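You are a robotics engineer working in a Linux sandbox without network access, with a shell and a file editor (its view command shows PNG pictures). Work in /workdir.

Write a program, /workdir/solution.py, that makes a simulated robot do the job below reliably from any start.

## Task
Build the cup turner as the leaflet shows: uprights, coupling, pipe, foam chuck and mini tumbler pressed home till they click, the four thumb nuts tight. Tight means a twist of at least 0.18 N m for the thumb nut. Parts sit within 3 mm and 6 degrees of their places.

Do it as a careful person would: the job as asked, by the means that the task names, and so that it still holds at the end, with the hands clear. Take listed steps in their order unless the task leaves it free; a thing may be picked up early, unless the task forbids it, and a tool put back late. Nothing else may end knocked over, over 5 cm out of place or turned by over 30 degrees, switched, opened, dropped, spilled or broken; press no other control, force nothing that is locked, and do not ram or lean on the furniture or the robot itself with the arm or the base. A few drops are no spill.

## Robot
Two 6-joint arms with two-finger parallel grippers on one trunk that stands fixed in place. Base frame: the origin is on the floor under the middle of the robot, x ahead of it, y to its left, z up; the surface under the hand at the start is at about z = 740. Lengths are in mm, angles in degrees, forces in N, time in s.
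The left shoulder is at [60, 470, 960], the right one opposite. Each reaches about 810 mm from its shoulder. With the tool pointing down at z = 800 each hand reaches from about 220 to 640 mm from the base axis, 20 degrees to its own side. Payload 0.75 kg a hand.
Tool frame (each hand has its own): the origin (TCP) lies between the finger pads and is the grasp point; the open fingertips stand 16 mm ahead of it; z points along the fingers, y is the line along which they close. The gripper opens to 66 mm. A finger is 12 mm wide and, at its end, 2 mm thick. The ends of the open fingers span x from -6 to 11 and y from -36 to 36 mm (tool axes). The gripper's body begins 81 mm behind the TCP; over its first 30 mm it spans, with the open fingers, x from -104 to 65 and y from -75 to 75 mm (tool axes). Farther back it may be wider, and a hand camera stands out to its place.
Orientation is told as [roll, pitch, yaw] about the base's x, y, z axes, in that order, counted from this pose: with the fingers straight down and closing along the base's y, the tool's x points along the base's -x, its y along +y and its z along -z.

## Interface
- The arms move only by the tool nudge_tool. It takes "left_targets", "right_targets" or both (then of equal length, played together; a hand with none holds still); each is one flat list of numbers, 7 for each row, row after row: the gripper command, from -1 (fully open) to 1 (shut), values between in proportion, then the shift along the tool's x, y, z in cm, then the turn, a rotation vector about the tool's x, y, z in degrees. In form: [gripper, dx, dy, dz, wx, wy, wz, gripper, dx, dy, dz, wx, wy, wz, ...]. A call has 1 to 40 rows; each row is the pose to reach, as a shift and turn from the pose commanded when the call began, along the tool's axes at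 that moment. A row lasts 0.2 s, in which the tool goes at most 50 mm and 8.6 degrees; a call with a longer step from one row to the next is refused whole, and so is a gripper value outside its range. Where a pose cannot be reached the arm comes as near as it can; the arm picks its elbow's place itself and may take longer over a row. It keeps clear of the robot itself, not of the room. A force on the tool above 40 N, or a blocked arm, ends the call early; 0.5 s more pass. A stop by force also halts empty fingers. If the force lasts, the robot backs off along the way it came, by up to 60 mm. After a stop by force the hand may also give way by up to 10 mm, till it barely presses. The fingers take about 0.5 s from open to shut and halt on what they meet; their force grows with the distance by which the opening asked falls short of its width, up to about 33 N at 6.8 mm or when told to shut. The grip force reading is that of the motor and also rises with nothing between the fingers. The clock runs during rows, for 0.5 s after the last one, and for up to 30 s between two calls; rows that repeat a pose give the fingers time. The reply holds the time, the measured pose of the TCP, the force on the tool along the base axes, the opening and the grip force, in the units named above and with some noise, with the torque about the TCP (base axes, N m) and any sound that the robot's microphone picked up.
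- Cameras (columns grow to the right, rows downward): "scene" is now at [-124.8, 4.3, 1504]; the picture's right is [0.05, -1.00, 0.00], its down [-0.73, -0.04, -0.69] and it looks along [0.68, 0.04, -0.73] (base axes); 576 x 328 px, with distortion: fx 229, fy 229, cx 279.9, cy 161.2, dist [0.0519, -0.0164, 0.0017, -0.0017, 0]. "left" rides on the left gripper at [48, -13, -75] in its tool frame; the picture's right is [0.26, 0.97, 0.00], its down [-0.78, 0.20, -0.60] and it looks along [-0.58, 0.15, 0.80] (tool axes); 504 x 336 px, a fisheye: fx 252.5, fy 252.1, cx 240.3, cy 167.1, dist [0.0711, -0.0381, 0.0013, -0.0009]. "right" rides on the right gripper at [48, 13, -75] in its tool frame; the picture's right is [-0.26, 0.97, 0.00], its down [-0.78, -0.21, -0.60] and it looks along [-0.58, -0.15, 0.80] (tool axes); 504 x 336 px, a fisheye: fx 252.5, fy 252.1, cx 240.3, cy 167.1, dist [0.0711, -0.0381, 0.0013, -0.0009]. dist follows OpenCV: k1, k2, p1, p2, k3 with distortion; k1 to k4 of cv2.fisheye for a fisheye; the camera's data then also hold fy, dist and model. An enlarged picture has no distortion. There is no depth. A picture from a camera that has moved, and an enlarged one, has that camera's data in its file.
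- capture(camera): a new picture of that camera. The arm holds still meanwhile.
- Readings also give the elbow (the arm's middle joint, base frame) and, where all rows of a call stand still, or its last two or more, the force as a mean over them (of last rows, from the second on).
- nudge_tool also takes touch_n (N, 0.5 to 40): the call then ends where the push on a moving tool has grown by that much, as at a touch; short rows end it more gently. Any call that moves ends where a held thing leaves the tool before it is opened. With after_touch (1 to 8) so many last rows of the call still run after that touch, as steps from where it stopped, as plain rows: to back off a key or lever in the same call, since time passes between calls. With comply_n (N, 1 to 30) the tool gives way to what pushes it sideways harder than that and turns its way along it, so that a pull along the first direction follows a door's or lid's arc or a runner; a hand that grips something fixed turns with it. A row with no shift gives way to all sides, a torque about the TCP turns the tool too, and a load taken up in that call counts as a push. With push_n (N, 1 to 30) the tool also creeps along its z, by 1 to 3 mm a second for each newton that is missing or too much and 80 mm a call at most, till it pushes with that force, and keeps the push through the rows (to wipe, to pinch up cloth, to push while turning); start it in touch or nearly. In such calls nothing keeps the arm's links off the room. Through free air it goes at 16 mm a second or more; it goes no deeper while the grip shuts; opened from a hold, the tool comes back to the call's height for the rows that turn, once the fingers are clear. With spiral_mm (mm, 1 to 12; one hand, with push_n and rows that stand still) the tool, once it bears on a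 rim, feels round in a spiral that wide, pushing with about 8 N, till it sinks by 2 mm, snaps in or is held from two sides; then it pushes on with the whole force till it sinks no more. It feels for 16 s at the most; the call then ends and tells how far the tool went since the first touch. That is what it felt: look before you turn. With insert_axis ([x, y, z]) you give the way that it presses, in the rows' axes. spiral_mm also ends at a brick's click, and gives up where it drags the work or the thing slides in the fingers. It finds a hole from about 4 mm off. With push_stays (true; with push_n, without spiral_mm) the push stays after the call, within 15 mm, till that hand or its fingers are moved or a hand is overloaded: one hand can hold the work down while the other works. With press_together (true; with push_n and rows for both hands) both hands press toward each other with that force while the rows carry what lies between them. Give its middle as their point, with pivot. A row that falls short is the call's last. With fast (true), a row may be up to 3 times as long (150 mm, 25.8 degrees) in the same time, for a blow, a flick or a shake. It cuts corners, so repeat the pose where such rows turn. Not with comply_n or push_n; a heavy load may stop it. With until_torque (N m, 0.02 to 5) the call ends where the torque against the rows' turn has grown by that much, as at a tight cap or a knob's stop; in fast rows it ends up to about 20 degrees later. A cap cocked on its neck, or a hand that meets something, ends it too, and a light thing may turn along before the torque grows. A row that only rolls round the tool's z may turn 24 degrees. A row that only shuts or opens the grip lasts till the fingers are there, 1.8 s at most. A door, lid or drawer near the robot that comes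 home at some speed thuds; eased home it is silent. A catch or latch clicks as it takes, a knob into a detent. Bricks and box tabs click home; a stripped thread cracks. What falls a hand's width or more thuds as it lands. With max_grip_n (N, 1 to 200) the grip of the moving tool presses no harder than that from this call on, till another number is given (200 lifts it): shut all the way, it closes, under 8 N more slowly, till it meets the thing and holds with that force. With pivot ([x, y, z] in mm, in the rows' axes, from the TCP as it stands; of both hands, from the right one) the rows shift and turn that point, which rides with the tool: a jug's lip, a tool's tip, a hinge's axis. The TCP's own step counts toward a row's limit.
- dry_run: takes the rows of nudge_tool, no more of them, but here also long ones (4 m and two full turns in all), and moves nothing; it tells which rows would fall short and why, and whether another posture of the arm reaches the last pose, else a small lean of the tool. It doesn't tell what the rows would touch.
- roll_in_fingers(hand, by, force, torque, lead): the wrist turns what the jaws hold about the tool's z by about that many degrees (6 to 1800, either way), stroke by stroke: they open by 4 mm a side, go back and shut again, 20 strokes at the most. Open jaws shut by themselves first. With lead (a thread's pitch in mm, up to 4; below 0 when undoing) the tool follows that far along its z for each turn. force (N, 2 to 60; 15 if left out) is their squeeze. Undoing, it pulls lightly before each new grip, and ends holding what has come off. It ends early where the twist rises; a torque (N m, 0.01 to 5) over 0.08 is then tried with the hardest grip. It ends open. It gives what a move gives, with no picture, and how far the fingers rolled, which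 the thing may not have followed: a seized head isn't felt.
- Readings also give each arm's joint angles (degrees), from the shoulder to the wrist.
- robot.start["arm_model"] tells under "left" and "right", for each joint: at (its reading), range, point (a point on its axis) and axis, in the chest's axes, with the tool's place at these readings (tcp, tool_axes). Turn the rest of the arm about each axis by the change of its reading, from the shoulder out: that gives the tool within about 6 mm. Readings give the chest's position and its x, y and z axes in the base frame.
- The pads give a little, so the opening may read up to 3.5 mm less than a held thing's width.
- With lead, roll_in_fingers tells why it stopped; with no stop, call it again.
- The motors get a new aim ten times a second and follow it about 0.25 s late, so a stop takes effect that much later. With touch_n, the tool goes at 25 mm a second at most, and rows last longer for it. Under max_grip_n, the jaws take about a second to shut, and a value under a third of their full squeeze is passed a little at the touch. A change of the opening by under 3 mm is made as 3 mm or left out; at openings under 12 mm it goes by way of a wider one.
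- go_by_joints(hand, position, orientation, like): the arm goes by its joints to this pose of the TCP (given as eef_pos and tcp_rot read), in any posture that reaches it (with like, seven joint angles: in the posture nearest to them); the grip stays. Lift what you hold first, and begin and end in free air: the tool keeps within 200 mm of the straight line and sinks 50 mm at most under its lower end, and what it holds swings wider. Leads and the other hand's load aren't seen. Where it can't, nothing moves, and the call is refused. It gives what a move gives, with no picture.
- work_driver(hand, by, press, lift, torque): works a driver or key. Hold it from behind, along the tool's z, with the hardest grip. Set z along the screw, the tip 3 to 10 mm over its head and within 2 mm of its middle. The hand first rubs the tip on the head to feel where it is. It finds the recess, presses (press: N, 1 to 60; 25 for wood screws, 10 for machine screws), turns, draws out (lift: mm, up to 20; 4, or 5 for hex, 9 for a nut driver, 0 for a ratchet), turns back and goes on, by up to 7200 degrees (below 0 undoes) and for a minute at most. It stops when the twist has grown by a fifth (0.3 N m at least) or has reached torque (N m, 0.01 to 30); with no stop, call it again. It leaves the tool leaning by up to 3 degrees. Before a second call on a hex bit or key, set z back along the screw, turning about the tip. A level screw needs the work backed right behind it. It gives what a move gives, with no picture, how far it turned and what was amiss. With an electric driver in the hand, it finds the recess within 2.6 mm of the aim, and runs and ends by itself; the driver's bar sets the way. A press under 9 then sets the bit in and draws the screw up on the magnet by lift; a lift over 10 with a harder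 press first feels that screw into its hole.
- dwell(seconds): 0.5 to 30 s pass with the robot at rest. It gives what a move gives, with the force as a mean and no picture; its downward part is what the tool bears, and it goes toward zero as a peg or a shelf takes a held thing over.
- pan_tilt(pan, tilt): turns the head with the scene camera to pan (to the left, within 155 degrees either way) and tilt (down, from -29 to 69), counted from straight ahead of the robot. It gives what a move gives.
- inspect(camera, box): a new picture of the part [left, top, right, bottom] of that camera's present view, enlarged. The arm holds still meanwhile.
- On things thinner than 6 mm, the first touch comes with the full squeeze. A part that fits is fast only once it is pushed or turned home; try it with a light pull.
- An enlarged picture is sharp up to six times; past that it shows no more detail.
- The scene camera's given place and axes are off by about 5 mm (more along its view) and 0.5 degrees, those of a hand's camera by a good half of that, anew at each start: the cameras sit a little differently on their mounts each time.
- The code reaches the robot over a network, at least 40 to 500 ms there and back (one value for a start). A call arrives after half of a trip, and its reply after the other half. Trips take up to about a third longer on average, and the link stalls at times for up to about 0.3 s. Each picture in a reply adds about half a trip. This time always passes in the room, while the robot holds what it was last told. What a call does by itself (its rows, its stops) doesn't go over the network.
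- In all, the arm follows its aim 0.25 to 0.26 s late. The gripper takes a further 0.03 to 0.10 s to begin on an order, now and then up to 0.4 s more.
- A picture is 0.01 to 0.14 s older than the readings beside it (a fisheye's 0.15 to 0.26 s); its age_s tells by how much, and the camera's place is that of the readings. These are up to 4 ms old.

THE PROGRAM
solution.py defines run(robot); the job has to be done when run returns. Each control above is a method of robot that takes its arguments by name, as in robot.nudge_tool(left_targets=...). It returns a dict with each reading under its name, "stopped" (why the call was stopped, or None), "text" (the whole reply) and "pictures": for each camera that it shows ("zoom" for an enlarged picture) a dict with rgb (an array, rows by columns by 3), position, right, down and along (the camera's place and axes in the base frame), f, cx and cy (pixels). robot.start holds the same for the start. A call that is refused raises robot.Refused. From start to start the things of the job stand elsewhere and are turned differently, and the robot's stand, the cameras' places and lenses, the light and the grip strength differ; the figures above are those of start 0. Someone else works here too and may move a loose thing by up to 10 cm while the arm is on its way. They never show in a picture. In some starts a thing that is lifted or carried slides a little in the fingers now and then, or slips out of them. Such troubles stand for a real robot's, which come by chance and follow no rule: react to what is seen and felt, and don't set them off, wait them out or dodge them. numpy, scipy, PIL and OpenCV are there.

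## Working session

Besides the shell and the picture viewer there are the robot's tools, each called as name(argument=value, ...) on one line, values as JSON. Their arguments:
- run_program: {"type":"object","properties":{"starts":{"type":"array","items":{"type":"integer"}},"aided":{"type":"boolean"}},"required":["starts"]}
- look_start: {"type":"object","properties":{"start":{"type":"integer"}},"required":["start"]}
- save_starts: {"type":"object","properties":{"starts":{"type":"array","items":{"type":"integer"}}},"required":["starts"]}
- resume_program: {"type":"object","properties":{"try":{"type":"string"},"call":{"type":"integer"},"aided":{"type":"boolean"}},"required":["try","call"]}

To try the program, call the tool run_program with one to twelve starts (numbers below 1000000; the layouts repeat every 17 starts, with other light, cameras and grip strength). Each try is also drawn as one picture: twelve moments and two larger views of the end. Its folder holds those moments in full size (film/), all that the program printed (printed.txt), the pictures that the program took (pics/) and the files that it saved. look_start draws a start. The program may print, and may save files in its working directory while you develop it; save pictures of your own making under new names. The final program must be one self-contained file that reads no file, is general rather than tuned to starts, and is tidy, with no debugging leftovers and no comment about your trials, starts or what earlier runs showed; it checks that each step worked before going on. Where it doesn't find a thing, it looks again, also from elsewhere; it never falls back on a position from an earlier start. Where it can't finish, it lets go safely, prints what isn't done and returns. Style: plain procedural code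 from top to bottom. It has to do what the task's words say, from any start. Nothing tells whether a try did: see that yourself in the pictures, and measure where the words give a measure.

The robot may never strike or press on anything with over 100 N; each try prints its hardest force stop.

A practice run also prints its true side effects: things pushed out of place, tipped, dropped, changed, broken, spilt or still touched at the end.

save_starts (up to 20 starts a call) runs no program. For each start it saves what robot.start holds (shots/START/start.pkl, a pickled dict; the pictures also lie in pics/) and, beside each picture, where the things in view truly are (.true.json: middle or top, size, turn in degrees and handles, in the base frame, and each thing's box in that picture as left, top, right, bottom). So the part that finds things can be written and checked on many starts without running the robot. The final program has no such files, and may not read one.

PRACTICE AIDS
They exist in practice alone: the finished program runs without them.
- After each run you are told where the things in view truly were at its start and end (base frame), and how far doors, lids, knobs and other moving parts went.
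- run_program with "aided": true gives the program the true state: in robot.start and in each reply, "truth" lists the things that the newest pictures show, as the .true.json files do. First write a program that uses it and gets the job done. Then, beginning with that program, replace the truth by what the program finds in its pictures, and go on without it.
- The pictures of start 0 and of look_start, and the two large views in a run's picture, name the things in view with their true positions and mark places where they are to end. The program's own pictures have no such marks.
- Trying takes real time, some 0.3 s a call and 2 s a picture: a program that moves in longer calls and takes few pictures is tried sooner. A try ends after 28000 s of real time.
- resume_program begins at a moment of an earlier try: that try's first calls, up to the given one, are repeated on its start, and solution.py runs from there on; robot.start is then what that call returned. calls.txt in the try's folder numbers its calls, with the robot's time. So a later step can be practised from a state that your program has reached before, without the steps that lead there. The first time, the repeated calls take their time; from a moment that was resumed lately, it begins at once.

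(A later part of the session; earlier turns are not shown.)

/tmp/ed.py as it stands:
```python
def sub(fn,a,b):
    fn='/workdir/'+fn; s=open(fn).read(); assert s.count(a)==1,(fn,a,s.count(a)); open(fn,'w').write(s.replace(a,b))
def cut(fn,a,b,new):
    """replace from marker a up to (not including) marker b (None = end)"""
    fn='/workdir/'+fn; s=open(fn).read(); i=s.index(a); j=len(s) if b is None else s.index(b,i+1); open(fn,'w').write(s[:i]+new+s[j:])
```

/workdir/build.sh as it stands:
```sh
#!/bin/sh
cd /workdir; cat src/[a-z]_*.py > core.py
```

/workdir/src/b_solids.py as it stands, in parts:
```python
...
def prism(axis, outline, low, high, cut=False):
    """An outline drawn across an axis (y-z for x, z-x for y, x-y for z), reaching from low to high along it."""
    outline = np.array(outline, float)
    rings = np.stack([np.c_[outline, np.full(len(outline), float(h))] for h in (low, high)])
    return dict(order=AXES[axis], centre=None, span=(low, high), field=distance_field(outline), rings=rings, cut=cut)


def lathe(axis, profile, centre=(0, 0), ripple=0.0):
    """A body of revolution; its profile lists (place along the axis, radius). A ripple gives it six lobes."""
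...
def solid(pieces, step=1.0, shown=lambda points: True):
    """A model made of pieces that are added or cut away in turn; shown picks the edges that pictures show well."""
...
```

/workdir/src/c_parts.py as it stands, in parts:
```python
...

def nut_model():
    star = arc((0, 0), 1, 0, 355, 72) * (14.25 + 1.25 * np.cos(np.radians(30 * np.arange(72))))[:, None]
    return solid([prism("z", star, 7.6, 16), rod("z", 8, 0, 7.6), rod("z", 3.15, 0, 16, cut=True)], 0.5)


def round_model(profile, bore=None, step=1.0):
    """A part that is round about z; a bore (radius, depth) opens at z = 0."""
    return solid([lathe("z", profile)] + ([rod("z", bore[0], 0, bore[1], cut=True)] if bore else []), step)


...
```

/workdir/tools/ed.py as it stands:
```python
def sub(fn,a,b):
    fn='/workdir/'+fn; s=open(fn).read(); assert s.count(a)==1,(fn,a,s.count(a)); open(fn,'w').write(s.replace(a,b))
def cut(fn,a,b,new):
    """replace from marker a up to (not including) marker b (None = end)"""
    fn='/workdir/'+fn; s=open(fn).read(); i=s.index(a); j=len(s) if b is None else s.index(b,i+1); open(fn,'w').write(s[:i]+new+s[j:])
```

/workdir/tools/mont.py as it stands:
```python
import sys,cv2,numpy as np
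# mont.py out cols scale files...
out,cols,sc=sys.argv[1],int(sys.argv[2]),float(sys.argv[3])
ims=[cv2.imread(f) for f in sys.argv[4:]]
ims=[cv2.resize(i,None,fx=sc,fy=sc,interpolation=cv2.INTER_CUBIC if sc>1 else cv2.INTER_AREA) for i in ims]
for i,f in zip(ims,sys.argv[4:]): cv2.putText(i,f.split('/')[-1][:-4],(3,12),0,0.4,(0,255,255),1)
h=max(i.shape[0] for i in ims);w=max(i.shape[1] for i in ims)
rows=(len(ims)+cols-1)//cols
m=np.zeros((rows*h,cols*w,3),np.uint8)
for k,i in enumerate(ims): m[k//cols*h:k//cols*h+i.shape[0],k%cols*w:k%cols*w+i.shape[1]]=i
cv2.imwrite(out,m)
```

```bash
cd /workdir; cat > /tmp/e1.py <<'E'
from ed import *
cut('src/c_parts.py','def nut_model','def round_model','''def nut_model():
    body = lathe("z", [(0, 7.6), (6.4, 7.6), (6.6, 13.95), (14.8, 13.95), (16, 12.95)], ripple=0.086)
    return solid([body, prism("z", 0.24 * body["rings"][2, :, :2], 0, 16, True)], 0.5)


''')
E
PYTHONPATH=/tmp python3 /tmp/e1.py; ./build.sh; grep calibrated runs/035_start*/log.txt | cut -c1-200; sed -n '/^\[833/,$p' runs/035_start19/log.txt | grep -v "settle" | cut -c1-190 | head -110
```

```text
runs/035_start19/log.txt:[39 91s] calibrated {'left': [0.2, -0.3, -0.1, -2.2, -0.2, -1.4], 'right': [-0.6, -0.4, 0.4, 0.4, 1.5, -2.5]} table 740.2 front 250
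runs/035_start22/log.txt:[38 84s] calibrated {'left': [-0.9, -0.0, -0.1, 1.8, 0.6, 0.5], 'right': [-1.0, -0.1, -0.3, 1.9, 3.4, -2.0]} table 739.9 front 346
runs/035_start24/log.txt:[40 107s] calibrated {'left': [0.3, -0.2, 0.1, -2.5, -0.2, 2.7], 'right': [-0.3, -0.1, 0.2, -1.3, 2.5, 0.1]} table 739.4 front 366
runs/035_start38/log.txt:[41 106s] calibrated {'left': [-1.3, 0.1, -0.2, 2.4, -0.9, 1.6], 'right': [-0.4, -0.3, 0.6, 0.1, 0.3, -4.1]} table 739.5 front 296
[833 1733s]   #357 thumb nut right sc 0.26 su 1 [-0.1  0.7 -2.  -0.4 -0.9  0.6] 0.5s
[833 1733s]   #358 search thumb nut right sc 0.29 su 3 ov 0.57 [ 331.4 -237.8  757.1] up [0.02, 0.06, 1.0] 1.7s
[838 1749s]   shut tcp [ 331.7 -236.2  772.4] F [-0.4 -0.4 -1.3] M [-0.04, -0.03, 0.0] w 28.3 g 33.0
[839 1751s] PLAN thumb nut right w 27 firm seat tcp [263.6  54.7 893.8] z [0.0, 0.0, -1.0] x [-0.9, -0.43, -0.0] 0.7s
[841 1756s]   #359 base+ right sc 0.49 su 1 [ 0.3  0.2 -0.5 -0.1 -0.1 -0.4] 0.6s
[841 1756s]   #360 thumb nut right sc 0.14 su 1 [-0.3 -0.  -0.5 -0.5  1.  -0.1] 0.3s
[841 1756s]   #361 thumb nut right sc 0.17 su 1 [ 1.8  0.6 -4.   1.4 -2.6 -0.2] 0.4s
[841 1756s]   #362 thumb nut right sc 0.23 su 3 [  5.4   2.6  -7.7  10.  -21.1   0.4] 0.4s
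[846 1764s]   #363 base+ right sc 0.50 su 1 [ 0.5  0.9 -0.5  0.2  0.2  0. ] 0.7s
[846 1764s]   #364 thumb nut right sc 0.17 su 1 [-0.4 -0.1 -0.6 -0.4  0.7 -0.1] 0.3s
[846 1764s]   #365 thumb nut right sc 0.26 su 3 [ 2.3  1.3 -5.5  4.2 -8.9 -0. ] 0.3s
[846 1764s]   #366 thumb nut right sc 0.29 su 3 [  5.4   2.7  -7.7  10.  -21.5   0.2] 0.4s
[848 1768s]   #367 base+ right sc 0.50 su 1 [ 0.6 -0.2 -0.6  0.1  0.2 -0.1] 0.6s
[848 1768s]   #368 thumb nut right sc 0.18 su 1 [-0.5 -0.1 -0.5 -0.5  0.8 -0.2] 0.3s
[848 1768s]   #369 thumb nut right sc 0.18 su 0 [-0.4 -0.  -0.6 -0.7  1.  -0.3] 0.4s
[848 1768s]   #370 thumb nut right sc 0.26 su 2 [  4.7   2.4  -8.4   6.7 -14.8  -0.2] 0.5s
[849 1772s]   push n2 f0 miss [ 0.9  0.4  2.9  0.1 -0.2  0.1] tcp [266.   56.2 904.2] F [-3.  -6.9  1.8]
[850 1773s]   push n2 f0 miss [ 1.9  0.7  4.4  0.5 -0.1 -0.3] tcp [267.1  56.4 903.6] F [ 2.   3.  12.8]
[851 1777s]   push n13 f4 miss [ 0.5 -2.8 -4.2 -1.1  0.1 -0.3] tcp [265.8  53.5 898.4] F [ 0.7 -1.9 -3.6]
[852 1778s]   push n2 f4 miss [ 1.1 -2.3  1.5 -0.7 -0.  -0.2] tcp [266.3  53.9 897.4] F [3.7 5.8 2.2]
[853 1780s]   push n2 f4 miss [ 1.  -2.2  4.5 -0.5 -0.1 -0.2] tcp [266.2  53.9 896.9] F [4.  5.5 3.6]
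[854 1781s]   push n2 f8 miss [ 0.6 -2.5  1.5 -0.2 -0.1 -0.1] tcp [265.8  53.5 895.9] F [-0.4 -7.7 11.3]
[855 1783s]   push n2 f8 miss [ 0.7 -2.3  5.  -0.4 -0.1 -0.1] tcp [265.9  53.8 895.9] F [ -4.4 -15.9  11.7]
[856 1784s]   work_in left 6.5 tcp [266.4  53.4 899.6] F [ 0.2 -0.7  0.6] M [-0.17, 0.02, -0.02] w 27.4 g 33.0
[857 1786s]   roll 20 False j5 65.5 dq -0.4 twist -0.08 w 27.4 [266.   53.  899.4]
[858 1788s]   roll 85 False j5 150.1 dq -0.4 twist 0.04 w 27.4 [261.4  54.1 897.8]
[860 1796s]   roll 299 False j5 148.7 dq -0.6 twist -0.03 w 26.1 [263.5  54.1 896.7]
[862 1805s]   roll 300 False j5 148.4 dq -0.8 twist -0.04 w 25.9 [261.8  54.9 897.4]
[864 1814s]   roll 300 False j5 148.6 dq -0.5 twist -0.01 w 25.9 [258.6  58.2 900. ]
[866 1824s]   roll 300 False j5 148.5 dq -0.7 twist -0.01 w 26.1 [257.1  60.  897.4]
[868 1832s]   roll 300 False j5 148.4 dq -0.6 twist -0.04 w 0.0 [267.2  52.7 897.7]
[870 1840s]   roll 300 False j5 148.4 dq -0.7 twist 0.00 w 0.0 [265.3  53.8 899.6]
[872 1848s]   roll 300 False j5 148.5 dq -0.4 twist 0.00 w 0.0 [265.3  53.5 899.4]
[874 1857s]   roll 300 False j5 149.2 dq -0.1 twist -0.02 w 0.0 [265.4  54.8 901.4]
[876 1865s]   roll 300 False j5 148.5 dq -0.5 twist 0.01 w 0.0 [265.1  54.6 901.8]
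[878 1873s]   roll 300 False j5 148.4 dq -0.7 twist -0.01 w 0.0 [266.   55.3 904.4]
[880 1881s]   roll 300 False j5 148.9 dq -0.4 twist 0.01 w 0.0 [266.   54.6 901.7]
[882 1890s]   roll 300 False j5 149.5 dq -0.1 twist 0.00 w 0.0 [265.9  54.6 901. ]
[884 1898s]   roll 300 False j5 148.5 dq -0.6 twist -0.01 w 0.0 [265.6  54.1 898.7]
[886 1906s]   roll 300 False j5 149.3 dq -0.2 twist -0.01 w 0.0 [265.6  54.6 902.2]
[888 1914s]   roll 300 False j5 148.8 dq -0.5 twist -0.00 w 0.0 [265.3  55.  903.4]
[890 1923s]   roll 300 False j5 149.7 dq -0.0 twist 0.01 w 0.0 [266.1  54.6 903.5]
[892 1931s]   roll 299 False j5 148.5 dq -0.6 twist 0.01 w 0.0 [265.4  55.  901.8]
[894 1940s]   roll 300 False j5 149.1 dq -0.4 twist -0.02 w 0.0 [266.   55.2 905.4]
[896 1948s]   roll 300 False j5 149.0 dq -0.1 twist -0.02 w 0.0 [265.2  54.8 901.3]
[898 1956s]   roll 300 False j5 149.5 dq 0.1 twist -0.04 w 0.0 [265.3  54.1 898.2]
[900 1964s]   roll 300 False j5 148.4 dq -0.7 twist 0.00 w 0.0 [264.6  53.9 899.4]
[902 1973s]   roll 300 False j5 148.9 dq -0.3 twist -0.01 w 0.0 [266.1  55.2 901.7]
[904 1981s]   roll 300 False j5 149.2 dq -0.1 twist -0.00 w 0.0 [265.5  54.1 900.3]
[906 1989s]   roll 300 False j5 149.1 dq -0.4 twist 0.01 w 0.0 [266.   54.9 902.9]
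[908 1998s]   roll 300 False j5 148.8 dq -0.8 twist -0.00 w 0.0 [265.8  53.8 898.8]
[910 2006s]   roll 300 False j5 148.8 dq -0.5 twist 0.00 w 0.0 [265.3  54.5 899.5]
[912 2014s]   roll 300 False j5 148.8 dq -0.5 twist 0.00 w 0.0 [265.6  53.7 898.9]
[912 2014s] PRINT Setback: the thumb nut does not get tight.
[912 2014s] PRINT FAILED seat 17 thumb nut it failed 5 times
[915 2018s] SAVED 18 real 2483 cpu 286 {'real_nudge_tool': 1859, 'n_nudge_tool': 703, 'real_pan_tilt': 2, 'n_pan_tilt': 1, 'real_capture': 1, 'n_capture': 1, 'real_inspect': 327, 'n_inspect'
[915 2018s] === SEAT 18 foam chuck
[915 2018s] station [303.5  44.6 740.2] base [303.5  44.6 740.2] -95
[915 2018s] PLAN foam chuck right w 44 firm here tcp [ 483.2 -178.4  784.4] z [-0.0, 0.0, -1.0] x [-0.0, -1.0, -0.0] 0.7s
[917 2026s]   #371 foam chuck right sc 0.02 su 0 [ 0.1 -0.1  0.  -0.1  0.   0.1] 0.2s
[917 2026s]   #372 search foam chuck right sc 0.01 su -12 ov 0.00 [ 483.3 -181.5  775.4] up [-1.0, -0.0, -0.0] 0.6s
[917 2026s] PRINT Setback: the foam chuck is not where it was.
[921 2034s]   #373 left tray scene sc 0.89 su 2 [-0.5  0.7 -0.2 -0.1  0.1  0.1] 0.2s
[922 2034s]   #374 right tray scene sc 0.05 su 0 [-0.1 -1.8  0.   0.  -0.  -1. ] 0.3s
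[922 2034s]   #375 search right tray scene sc 0.48 su 1 ov 0.27 [ 454.  -153.9  753.9] up [-0.0, 0.0, 1.0] 1.4s
[926 2034s]   #376 search foam chuck scene sc 0.37 su 3 ov 0.14 [ 513.  -121.9  776.3] up [0.99, 0.01, 0.16] 0.9s
[929 2044s]   #377 search foam chuck right sc 0.50 su 0 ov 0.32 [ 478.2 -112.3  788.1] up [1.0, -0.0, 0.07] 0.8s
[930 2049s] station [303.5  44.6 740.2] base [303.5  44.6 740.2] -95
[932 2056s]   #378 tumbler right sc 0.11 su 4 [ 5.9 -1.1 -0.1  0.3  0.6 -0.6] 0.4s
[932 2056s]   #379 search tumbler right sc 0.23 su 1 ov 0.02 [ 516.8 -152.8  793.4] up [1.0, -0.0, 0.09] 1.2s
[932 2056s] PRINT Setback: the tumbler is not where it was.
[936 2066s]   #380 left tray scene sc 0.88 su 2 [-0.5  0.7 -0.2 -0.1  0.1  0.1] 0.2s
[937 2066s]   #381 right tray scene sc 0.45 su 0 [ 0.2  0.  -0.   0.  -0.   0. ] 0.3s
[941 2066s]   #382 search tumbler scene sc 0.53 su 1 ov 0.47 [ 439.8 -239.9  789.3] up [1.0, 0.0, -0.01] 1.2s
[941 2066s] station [303.5  44.6 740.2] base [303.5  44.6 740.2] -95
[941 2066s] PLAN foam chuck right w 44 firm here tcp [ 473.9 -112.7  796.6] z [0.18, 0.2, -0.96] x [0.88, -0.46, 0.07] 0.8s
[943 2078s]   #383 foam chuck right sc 0.16 su 6 [-9.  -0.3  3.3  1.1 -0.9  0.1] 0.3s
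[943 2078s]   #384 search foam chuck right sc 0.16 su 6 ov 0.34 [ 469.2 -112.7  791.4] up [1.0, -0.03, 0.07] 1.0s
[943 2078s] PRINT Setback: the foam chuck is not where it was.
[947 2088s]   #385 left tray scene sc 0.89 su 2 [-0.5  0.7 -0.2 -0.1  0.1  0.1] 0.3s
[948 2088s]   #386 right tray scene sc 0.42 su 0 [ 0.2 -0.  -0.   0.  -0.   0. ] 0.4s
[952 2088s]   #387 search foam chuck scene sc 0.46 su 1 ov 0.80 [ 505.5 -124.5  782.6] up [1.0, -0.01, 0.09] 0.6s
[952 2088s] station [303.5  44.6 740.2] base [303.5  44.6 740.2] -95
[952 2088s] PLAN foam chuck right w 44 firm here tcp [ 506.2 -123.2  791.9] z [0.1, 0.14, -0.99] x [-0.52, -0.84, -0.17] 0.8s
[954 2098s]   #388 foam chuck right sc 0.07 su 3 [ 5.2 -4.5 -2.3 -0.4 -0.1  0.9] 0.3s
[954 2098s]   #389 search foam chuck right sc 0.09 su 0 ov 0.18 [ 492.5 -116.5  783. ] up [1.0, -0.01, 0.01] 0.9s
[954 2098s] PRINT Setback: the foam chuck is not where it was.
[958 2106s]   #390 left tray scene sc 0.88 su 2 [-0.5  0.7 -0.2 -0.1  0.1  0.1] 0.3s
[959 2106s]   #391 right tray scene sc 0.42 su 0 [ 0.2  0.  -0.   0.  -0.   0.1] 0.3s
[963 2106s]   #392 search foam chuck scene sc 0.46 su 1 ov 0.80 [ 506.  -123.7  782.6] up [1.0, 0.02, 0.09] 0.9s
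[963 2106s] station [303.5  44.6 740.2] base [303.5  44.6 740.2] -95
[963 2106s] PLAN foam chuck right w 44 firm here tcp [ 506.9 -122.6  792. ] z [0.07, 0.16, -0.98] x [-0.53, -0.83, -0.17] 0.5s
[965 2116s]   #393 foam chuck right sc 0.02 su 0 [ 0.7 -0.1 -0.3 -0.1 -0.1  0.1] 0.3s
[965 2116s]   #394 search foam chuck right sc 0.06 su 0 ov 0.12 [ 500.4 -107.6  787.6] up [1.0, 0.0, -0.01] 1.0s
[965 2116s] PRINT Setback: the foam chuck is not where it was.
[965 2116s] PRINT FAILED seat 18 foam chuck it failed 5 times
[967 2120s] SAVED 19 real 2644 cpu 308 {'real_nudge_tool': 1958, 'n_nudge_tool': 724, 'real_pan_tilt': 2, 'n_pan_tilt': 1, 'real_capture': 1, 'n_capture': 1, 'real_inspect': 366, 'n_inspect'
[967 2120s] === SEAT 19 tumbler
[967 2120s] station [303.5  44.6 740.2] base [303.5  44.6 740.2] -95
[967 2120s] PLAN tumbler right w 54 firm here tcp [ 434.3 -250.7  798.2] z [0.0, 0.01, -1.0] x [-0.46, -0.89, -0.01] 1.8s
[969 2125s]   #395 tumbler right sc 0.20 su 19 [15.9 -1.7  3.1  0.1  0.2 -0. ] 0.3s
[969 2125s]   #396 search tumbler right sc 0.15 su 0 ov 0.03 [ 437.9 -229.6  787.1] up [1.0, 0.0, -0.01] 1.1s
[969 2125s] PRINT Setback: the tumbler is not where it was.
[973 2133s]   #397 left tray scene sc 0.89 su 2 [-0.6  0.7 -0.2 -0.1  0.1  0.1] 0.3s
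[974 2133s]   #398 right tray scene sc 0.42 su 0 [ 0.4  0.1 -0.   0.  -0.   0.1] 0.3s
[978 2133s]   #399 search tumbler scene sc 0.65 su 0 ov 0.65 [ 514.4 -394.7  765.8] up [1.0, 0.01, -0.01] 1.0s
[979 2133s]   #400 search foam chuck scene sc 0.55 su 1 ov 0.60 [ 500.9 -124.5  787.2] up [0.99, -0.0, 0.13] 0.8s
[979 2133s] station [303.5  44.6 740.2] base [303.5  44.6 740.2] -95
[979 2133s] PLAN tumbler right w 54 firm here tcp [ 506.5 -385.6  774.8] z [0.01, 0.0, -1.0] x [-0.65, 0.76, -0.01] 1.8s
[981 2145s]   #401 tumbler right sc 0.63 su 2 [-3.1  0.7  3.3  0.3  0.1  0.2] 0.2s
```

View /workdir/runs/035_start19/film.png

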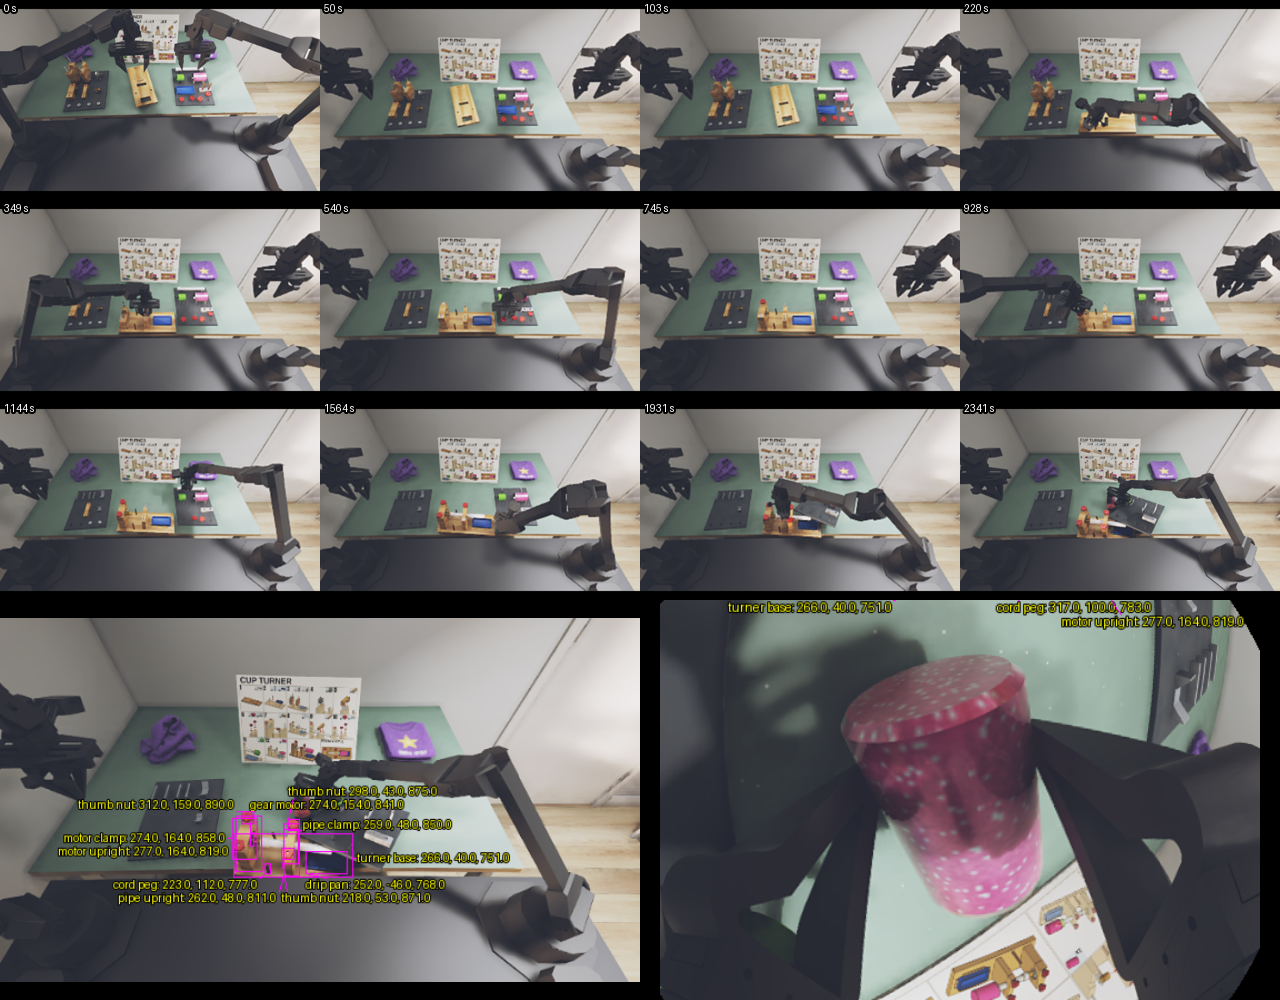

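```bash
cd /workdir; python3 tools/mont.py /tmp/m.jpg 4 0.8 runs/035_start19/ov/{357,360,366,371,374,375,388,392}.jpg
```

```text
(no output)
```

View /tmp/m.jpg

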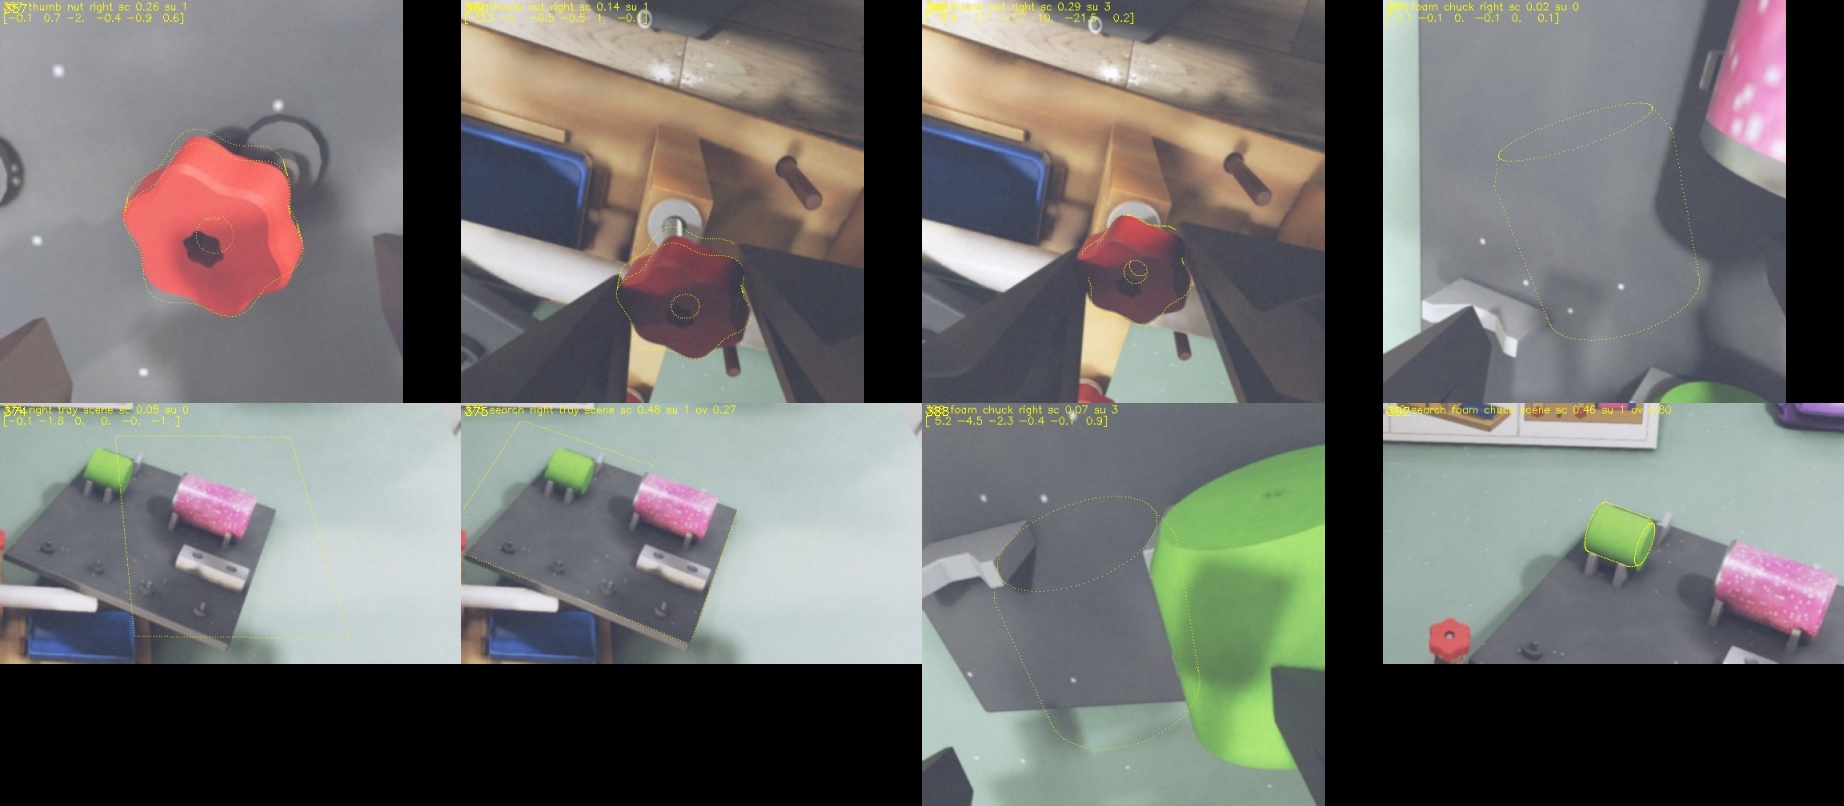

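```bash
cd /workdir; sed -n '/SEAT 0/,/SEAT 1 /p' runs/035_start38/log.txt | grep -v "settle" | cut -c1-190 | head -60; echo; sed -n '/SEAT 3/,/SEAT 4/p' runs/035_start24/log.txt | grep -v "settle\|push n\|tray" | cut -c1-170 | head -50
```

```text
[47 106s] === SEAT 0 cord peg
[47 106s] station [358.   34.  739.5] base [537.9  -1.  739.5] 103
[49 121s]   #62 base+ right sc 0.79 su 2 [0.5 1.2 1.1 0.4 0.2 0. ] 0.4s
[52 127s]   shut tcp [ 519.8 -128.7  768.7] F [-5.8 -3.8  0.3] M [0.05, -0.07, -0.04] w 34.2 g 33.2
[58 140s]   #63 base+ right sc 0.77 su 2 [ 1.1  1.3 -0.7  0.1 -0.3 -0.7] 0.5s
[58 140s] station [358.   34.  739.5] base [359.7 -23.7 739.5] 180
[61 154s]   #64 base+ left sc 0.74 su 3 [ 0.1 -0.5 -0.9  0.  -0.6 -0.3] 0.3s
[68 165s]   shut tcp [365.4  23.9 766.4] F [-0.1  0.3 -0.1] M [0.05, 0.01, -0.03] w 34.2 g 32.9
[70 171s]   >> nudge_tool stopped in row 15 (left hand): the arm was blocked; the commanded pose is now the measured one ['stopped in row 15 (left hand): the arm was blocked; the commanded p
[70 171s] PRINT Setback: the move was stopped: stopped in row 15 (left hand): the arm was blocked; the commanded pose is now the measured one.
[75 181s] station [358.   34.  739.5] base [332.5  19.8 739.5] -110
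[77 186s]   #65 base+ left sc 0.08 su 0 [-0.3  0.1  0.4 -0.  -0.  -0.1] 0.4s
[77 186s]   #66 base+ left sc 0.19 su 5 [-10.4   5.4  -0.6   0.1  -0.   -9.4] 0.4s
[77 186s] PRINT Setback: the base is not where it was.
[81 194s]   #67 left tray scene sc 0.84 su 1 [-0.9 -2.3 -0.1  0.   0.1  0.1] 0.2s
[82 194s]   #68 right tray scene sc 0.77 su 0 [-0.5  0.9  0.1 -0.   0.  -0.2] 0.2s
[86 194s]   #69 search base scene sc 0.71 su 3 ov 0.58 [325.1  15.6 756.6] up [-0.0, 0.0, 1.0] 1.2s
[86 194s] station [358.   34.  739.5] base [325.2  15.6 739.5] -126
[88 203s]   #70 base+ left sc 0.57 su 4 [ 3.  -0.  -1.9  0.2 -0.4  0.3] 0.4s
[98 219s]   shut tcp [291.8  49.4 764.2] F [ 0.7 -1.4  0.5] M [0.15, -0.12, 0.01] w 34.2 g 33.0
[104 228s]   #71 base+ left sc 0.70 su 1 [ 0.1  0.5  0.7 -0.2  0.2  0.2] 0.4s
[104 228s] station [358.   34.  739.5] base [357.   37.8 739.5] -90
[106 230s]   #72 base+ left sc 0.70 su 1 [ 0.2  0.5  0.9 -0.2  0.1  0. ] 0.4s
[111 239s]   shut tcp [309.5  42.8 767.3] F [ 1.2 -1.8  0.1] M [0.16, 0.2, 0.01] w 34.2 g 32.9
[117 247s]   #73 base+ left sc 0.68 su 1 [ 0.  -0.2  0.9 -0.2  0.1  0.2] 0.3s
[117 247s] station [358.   34.  739.5] base [355.8  35.  739.5] -90
[119 250s]   #74 base+ left sc 0.69 su 1 [-0.1  0.1  1.2 -0.2  0.1 -0.1] 0.5s
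[122 256s]   shut tcp [307.9  39.9 767.7] F [ 1.5 -2.1 -0.2] M [0.0, 0.09, 0.0] w 34.2 g 33.0
[128 264s]   #75 base+ left sc 0.70 su 1 [ 0.4 -0.2  1.  -0.2  0.1  0.1] 0.5s
[128 264s] station [358.   34.  739.5] base [356.4  35.7 739.5] -90
[130 267s]   #76 base+ left sc 0.69 su 1 [-0.  -0.2  0.9 -0.2  0.1  0. ] 0.3s
[133 272s]   shut tcp [308.6  40.5 767.5] F [-0.7  2.4 -0.2] M [-0.17, 0.09, 0.0] w 34.2 g 33.3
[139 281s]   #77 base+ left sc 0.70 su 1 [ 0.2  0.1  0.9 -0.2  0.1  0. ] 0.3s
[139 281s] station [358.   34.  739.5] base [356.6  36.  739.5] -90
[141 283s]   #78 base+ left sc 0.69 su 1 [ 0.1 -0.1  1.1 -0.2  0.1 -0. ] 0.3s
[146 292s]   shut tcp [308.3  39.9 768.1] F [-0.9  0.6 -0.2] M [-0.11, -0.13, 0.05] w 34.2 g 33.0
[152 300s]   #79 base+ left sc 0.69 su 1 [-0.1 -0.2  1.  -0.2  0.2  0. ] 0.3s
[152 300s] station [358.   34.  739.5] base [356.7  36.2 739.5] -90
[154 303s]   #80 base+ left sc 0.69 su 1 [ 0.3  0.1  1.1 -0.2  0.1 -0. ] 0.3s
[159 311s]   shut tcp [309.7  40.9 768.4] F [-0.3  0.1 -0.1] M [-0.03, -0.04, 0.01] w 34.2 g 33.2
[165 320s]   #81 base+ left sc 0.70 su 1 [ 0.1 -0.4  0.9 -0.2  0.2 -0.3] 0.3s
[165 320s] station [358.   34.  739.5] base [355.9  35.3 739.5] -90
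[167 322s]   #82 base+ left sc 0.69 su 1 [ 0.2 -0.2  0.9 -0.2  0.1 -0. ] 0.3s
[171 329s]   shut tcp [308.2  40.6 767.1] F [ 0.7 -0.7 -0.2] M [-0.02, 0.05, 0.02] w 34.2 g 33.3
[177 338s]   #83 base+ left sc 0.70 su 1 [ 0.1  0.1  0.9 -0.2  0.1  0.2] 0.5s
[177 338s] station [358.   34.  739.5] base [356.9  35.6 739.5] -90
[179 341s]   #84 base+ left sc 0.69 su 1 [ 0.1  0.3  0.8 -0.3  0.1  0. ] 0.5s
[183 348s]   shut tcp [309.3  40.3 767.1] F [ 0.9 -0.6 -0.1] M [0.13, 0.24, 0.02] w 34.2 g 32.9
[189 357s]   #85 base+ left sc 0.70 su 1 [ 0.  -0.   0.9 -0.3  0.1  0.1] 0.4s
[189 357s] station [358.   34.  739.5] base [356.9  35.  739.5] -90
[191 360s]   #86 base+ left sc 0.69 su 1 [ 0.2  0.1  0.9 -0.2  0.1  0.1] 0.6s
[195 367s]   shut tcp [309.4  40.3 767.4] F [-1.   1.6 -0.2] M [-0.08, 0.11, 0.03] w 34.2 g 32.9
[201 376s]   #87 base+ left sc 0.70 su 1 [-0.1  0.   1.3 -0.2  0.1 -0. ] 0.4s
[201 376s] station [358.   34.  739.5] base [357.2  35.6 739.5] -90
[203 379s]   #88 base+ left sc 0.70 su 1 [-0.1  0.1  0.6 -0.2  0.2  0. ] 0.3s
[206 384s]   shut tcp [309.2  41.2 768.1] F [-0.6  1.3 -0.2] M [-0.08, 0.09, 0.0] w 34.2 g 32.8
[212 393s]   #89 base+ left sc 0.70 su 1 [-0.3 -0.1  1.1 -0.3  0.1  0.2] 0.5s
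[212 393s] PRINT Setback: the base could not be brought within reach.
[215 400s] station [358.   34.  739.5] base [356.4  36.  739.5] -90
[217 405s]   #90 base+ left sc 0.70 su 1 [ 0.4 -0.1  0.8 -0.3  0.1 -0. ] 0.4s

[137 290s] === SEAT 3 motor upright
[137 290s] station [427.4  14.4 739.4] base [427.4  14.4 739.4] -91
[137 290s] PLAN motor upright left w 6  here tcp [603.1 550.7 767.3] z [-0.0, -0.0, -1.0] x [-0.03, 1.0, -0.0] 2.3s
[140 302s]   #104 motor upright left sc 0.56 su 0 [-0.3 -1.2  1.3 -0.2  0.2 -0.4] 0.2s
[140 302s]   #105 search motor upright left sc 0.41 su 1 ov 0.16 [643.7 516.3 757.5] up [1.0, -0.0, -0.01] 1.1s
[144 311s]   shut tcp [603.  550.  768.2] F [6.1 0.6 0.1] M [-0.12, 0.09, 0.05] w 4.4 g 33.0
[145 313s] PLAN motor upright left w 6  stop tcp [500.5 473.8 766.7] z [-0.0, 0.0, -1.0] x [-0.0, -1.0, -0.0] 3.9s
[147 323s]   #106 motor upright left sc 0.20 su 2 [ 0.2  0.2 -0.6 -0.3  0.1  0.8] 0.3s
[147 323s]   #107 motor upright left sc 0.39 su 6 [  0.1   0.1 -11.7  -0.7  -0.3  -0.6] 0.3s
[147 323s]   #108 motor upright left sc 0.41 su 2 [ -0.1  -0.3 -15.6  -4.1  -0.3  -0.5] 0.4s
[152 333s] PLAN motor upright left w 6  here tcp [420.3 465.1 764.7] z [-0.0, 0.71, -0.71] x [-0.0, -0.71, -0.71] 2.6s
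[154 339s]   #109 motor upright left sc 0.44 su 2 [-0.9 -0.5  1.4 -0.9 -0.3  1.2] 0.3s
[154 339s]   #110 search motor upright left sc 0.32 su -10 ov 0.14 [459.4 507.5 756.2] up [1.0, -0.0, 0.01] 1.9s
[154 339s] PRINT Setback: the motor upright is not where it was.
[163 348s]   #113 search motor upright scene sc 0.64 su 0 ov 0.32 [461.2 508.4 755.8] up [1.0, 0.0, -0.0] 2.4s
[163 348s] station [427.4  14.4 739.4] base [427.4  14.4 739.4] -91
[163 348s] PLAN motor upright left w 6  here tcp [421.8 465.  765.7] z [-0.01, 0.71, -0.7] x [0.01, -0.7, -0.71] 1.7s
[165 361s]   #114 motor upright left sc 0.45 su 1 [-1.7 -1.2  0.9 -0.8 -0.3  0.3] 0.4s
[165 361s]   #115 search motor upright left sc 0.33 su 1 ov 0.14 [459.4 507.2 756.6] up [1.0, -0.0, 0.01] 1.8s
[169 371s]   shut tcp [421.2 463.9 767.5] F [-0.7  0.2 -0.2] M [0.06, 0.1, 0.03] w 4.4 g 32.8
[170 373s] PLAN motor upright left w 6  stop tcp [490.  479.  856.5] z [0.35, 0.61, -0.71] x [0.35, 0.61, 0.71] 2.0s
[172 383s]   #116 motor upright left sc 0.02 su 1 [ 0.3  0.6 -0.2  0.6 -0.8 -0.1] 0.3s
[172 383s]   #117 motor upright left sc 0.03 su 0 [ 1.5  2.7 -1.   2.2 -1.6  0. ] 0.3s
[172 383s]   #118 motor upright left sc 0.19 su 14 [  1.4   2.2  18.6  36.3 -21.    0.1] 0.3s
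[177 393s] PLAN motor upright left w 32 firm here tcp [461.8 506.8 823.9] z [-0.0, -0.0, -1.0] x [-0.87, 0.5, 0.0] 0.2s
[179 398s]   #119 motor upright left sc 0.02 su 0 [ 0.1  0.3  0.   0.3 -0.3 -0.2] 0.5s
[179 398s]   #120 search motor upright left sc 0.07 su 0 ov 0.01 [481.  501.8 789.5] up [0.0, 1.0, -0.02] 2.4s
[179 398s] PRINT Setback: the motor upright is not where it was.
[188 407s]   #123 search motor upright scene sc 0.80 su 0 ov 0.39 [576.7 573.3 754.9] up [1.0, 0.0, 0.0] 2.0s
[188 407s] station [427.4  14.4 739.4] base [427.4  14.4 739.4] -91
[188 407s] PLAN motor upright left w 6  here tcp [625.3 544.2 766. ] z [0.0, -0.0, -1.0] x [-0.97, -0.24, -0.0] 1.7s
[190 419s]   #124 motor upright left sc 0.74 su 1 [-2.3 -1.8  2.6  0.2 -0.2  0.4] 0.4s
[190 419s]   #125 search motor upright left sc 0.74 su 1 ov 0.50 [574.3 571.5 757.5] up [1.0, -0.0, 0.0] 2.0s
[198 435s]   shut tcp [622.5 542.7 770. ] F [-0.2 -0.1 -0.2] M [-0.06, -0.1, -0.01] w 4.4 g 33.1
[199 437s] PLAN motor upright left w 6  stop tcp [489.  477.4 853.5] z [0.5, 0.87, 0.0] x [0.0, 0.0, -1.0] 1.9s
[201 445s]   #126 motor upright left sc 0.03 su 0 [-0.1 -0.2  0.  -0.2  0.1  0.1] 0.3s
[201 445s]   #127 motor upright left sc 0.04 su 0 [-0.6 -1.1  1.6 -1.1  0.6  0. ] 0.4s
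[201 445s]   #128 motor upright left sc 0.04 su 0 [-0.4 -0.7  1.9 -0.1  0.   0.1] 0.5s
[206 455s] PLAN motor upright left w 32 firm here tcp [459.2 508.8 823.7] z [-0.0, 0.0, -1.0] x [0.86, -0.5, -0.0] 0.2s
[208 462s]   #129 motor upright left sc 0.02 su 0 [ 0.  -0.2 -0.  -0.5  0.2 -0.4] 0.3s
[208 462s]   #130 search motor upright left sc 0.05 su 0 ov 0.02 [449.7 526.2 789.7] up [-0.01, 1.0, -0.0] 1.4s
[208 462s] PRINT Setback: the motor upright is not where it was.
[217 472s]   #133 search motor upright scene sc 0.78 su 0 ov 0.38 [588.5 572.5 755.2] up [1.0, 0.0, 0.0] 2.1s
[217 472s] station [427.4  14.4 739.4] base [427.4  14.4 739.4] -91
[217 472s] PLAN motor upright left w 6  here tcp [635.7 541.1 766.2] z [0.0, -0.0, -1.0] x [-0.98, -0.2, -0.0] 1.9s
[219 484s]   #134 motor upright left sc 0.73 su 2 [-2.  -1.6  2.9 -0.4 -0.5  0.2] 0.3s
[219 484s]   #135 search motor upright left sc 0.73 su 1 ov 0.50 [586.5 570.9 758.1] up [1.0, 0.01, 0.01] 1.4s
[224 495s]   shut tcp [633.7 540.1 769.3] F [ 6.4  0.6 -0.2] M [-0.08, -0.04, 0.01] w 4.4 g 32.9
[225 497s] PLAN motor upright left w 6  stop tcp [489.8 478.8 854.2] z [0.5, 0.87, 0.01] x [0.0, 0.0, -1.0] 1.9s
[227 504s]   #136 motor upright left sc 0.02 su 0 [ 0.1  0.1 -0.1 -0.   0.   0.1] 0.3s
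```

```bash
cd /workdir; sed -n '/^\[227/,/SEAT 4/p' runs/035_start24/log.txt | grep -v "settle\|push n\|tray" | cut -c1-170 | head -40; python3 tools/mont.py /tmp/m.jpg 4 0.8 runs/035_start24/ov/{104,108,109,118,124,128,136,141}.jpg
```

```text
[227 504s]   #136 motor upright left sc 0.02 su 0 [ 0.1  0.1 -0.1 -0.   0.   0.1] 0.3s
[227 504s]   #137 motor upright left sc 0.08 su 1 [ 2.3  4.1 -3.8  4.7 -2.6  0. ] 0.4s
[227 504s]   #138 motor upright left sc 0.03 su 0 [ 0.1  0.2  2.4 -0.5  0.5 -0.1] 0.5s
[232 515s] PLAN motor upright left w 32 firm here tcp [459.1 509.2 824.1] z [0.0, -0.0, -1.0] x [0.86, -0.5, 0.0] 0.2s
[234 522s]   #139 motor upright left sc 0.02 su 0 [ 0.   0.4  0.  -0.6 -0.4 -0.1] 0.5s
[234 522s]   #140 search motor upright left sc 0.12 su 1 ov 0.15 [457.4 511.7 789.5] up [-0.03, 1.0, -0.01] 2.0s
[234 522s] PRINT Setback: the motor upright is not where it was.
[243 533s]   #143 search motor upright scene sc 0.75 su 0 ov 0.30 [509.4 558.6 813.5] up [0.0, 0.0, 1.0] 1.7s
[243 533s] station [427.4  14.4 739.4] base [427.4  14.4 739.4] -91
[243 533s] PLAN motor upright left w 32 firm here tcp [509.9 555.6 825. ] z [0.0, 0.0, -1.0] x [-0.19, 0.98, 0.0] 0.1s
[245 543s]   #144 motor upright left sc 0.61 su 2 [-2.8 -2.5  2.5  0.2 -0.1  0.3] 0.4s
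[245 543s]   #145 search motor upright left sc 0.62 su 1 ov 0.34 [506.7 556.  816. ] up [0.01, -0.0, 1.0] 1.9s
[249 553s]   shut tcp [507.4 552.6 827. ] F [ 3.2  0.5 -0.1] M [-0.05, -0.08, 0.01] w 31.4 g 33.2
[250 555s] PLAN motor upright left w 32 firm seat tcp [425.6 139.4 831.6] z [0.0, -0.0, -1.0] x [1.0, -0.01, 0.0] 0.2s
[252 560s]   #146 base+ left sc 0.53 su 1 [ 0.7 -0.7 -0.7  0.1  0.   0. ] 0.2s
[253 560s]   #147 base+ scene sc 0.73 su 1 [-0.7  1.   0.1 -0.1  0.1 -0.3] 0.4s
[253 560s]   #149 motor upright left+scene sc 0.58 su 3 [ 0.7 -0.   0.3  1.3 -0.2  0. ] 0.6s
[253 560s]   #151 motor upright left+scene sc 0.58 su 3 [ 0.7 -0.   0.3  1.3 -0.2  0. ] 0.8s
[256 566s]   #152 base+ left sc 0.60 su 0 [-0.1  0.1 -0.5  0.1  0.  -0.1] 0.3s
[257 566s]   #153 base+ scene sc 0.72 su 1 [-0.7  0.8  0.2 -0.1  0.1 -0.2] 0.5s
[257 566s]   #155 motor upright left+scene sc 0.60 su 0 [-0.   0.1  0.1  0.2  0.5 -0. ] 0.8s
[265 580s]   >> nudge_tool None ['heard: snap']
[266 582s]   work_in left 0.7 tcp [425.6 138.9 830.9] F [-1.4  1.6 -3.8] M [-0.22, -0.11, 0.02] w 31.4 g 32.8
[268 585s] SAVED 4 real 745 cpu 116 {'real_nudge_tool': 474, 'n_nudge_tool': 174, 'real_pan_tilt': 2, 'n_pan_tilt': 1, 'real_capture': 1, 'n_capture': 1, 'real_inspect': 
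[268 585s] === SEAT 4 pipe upright
```

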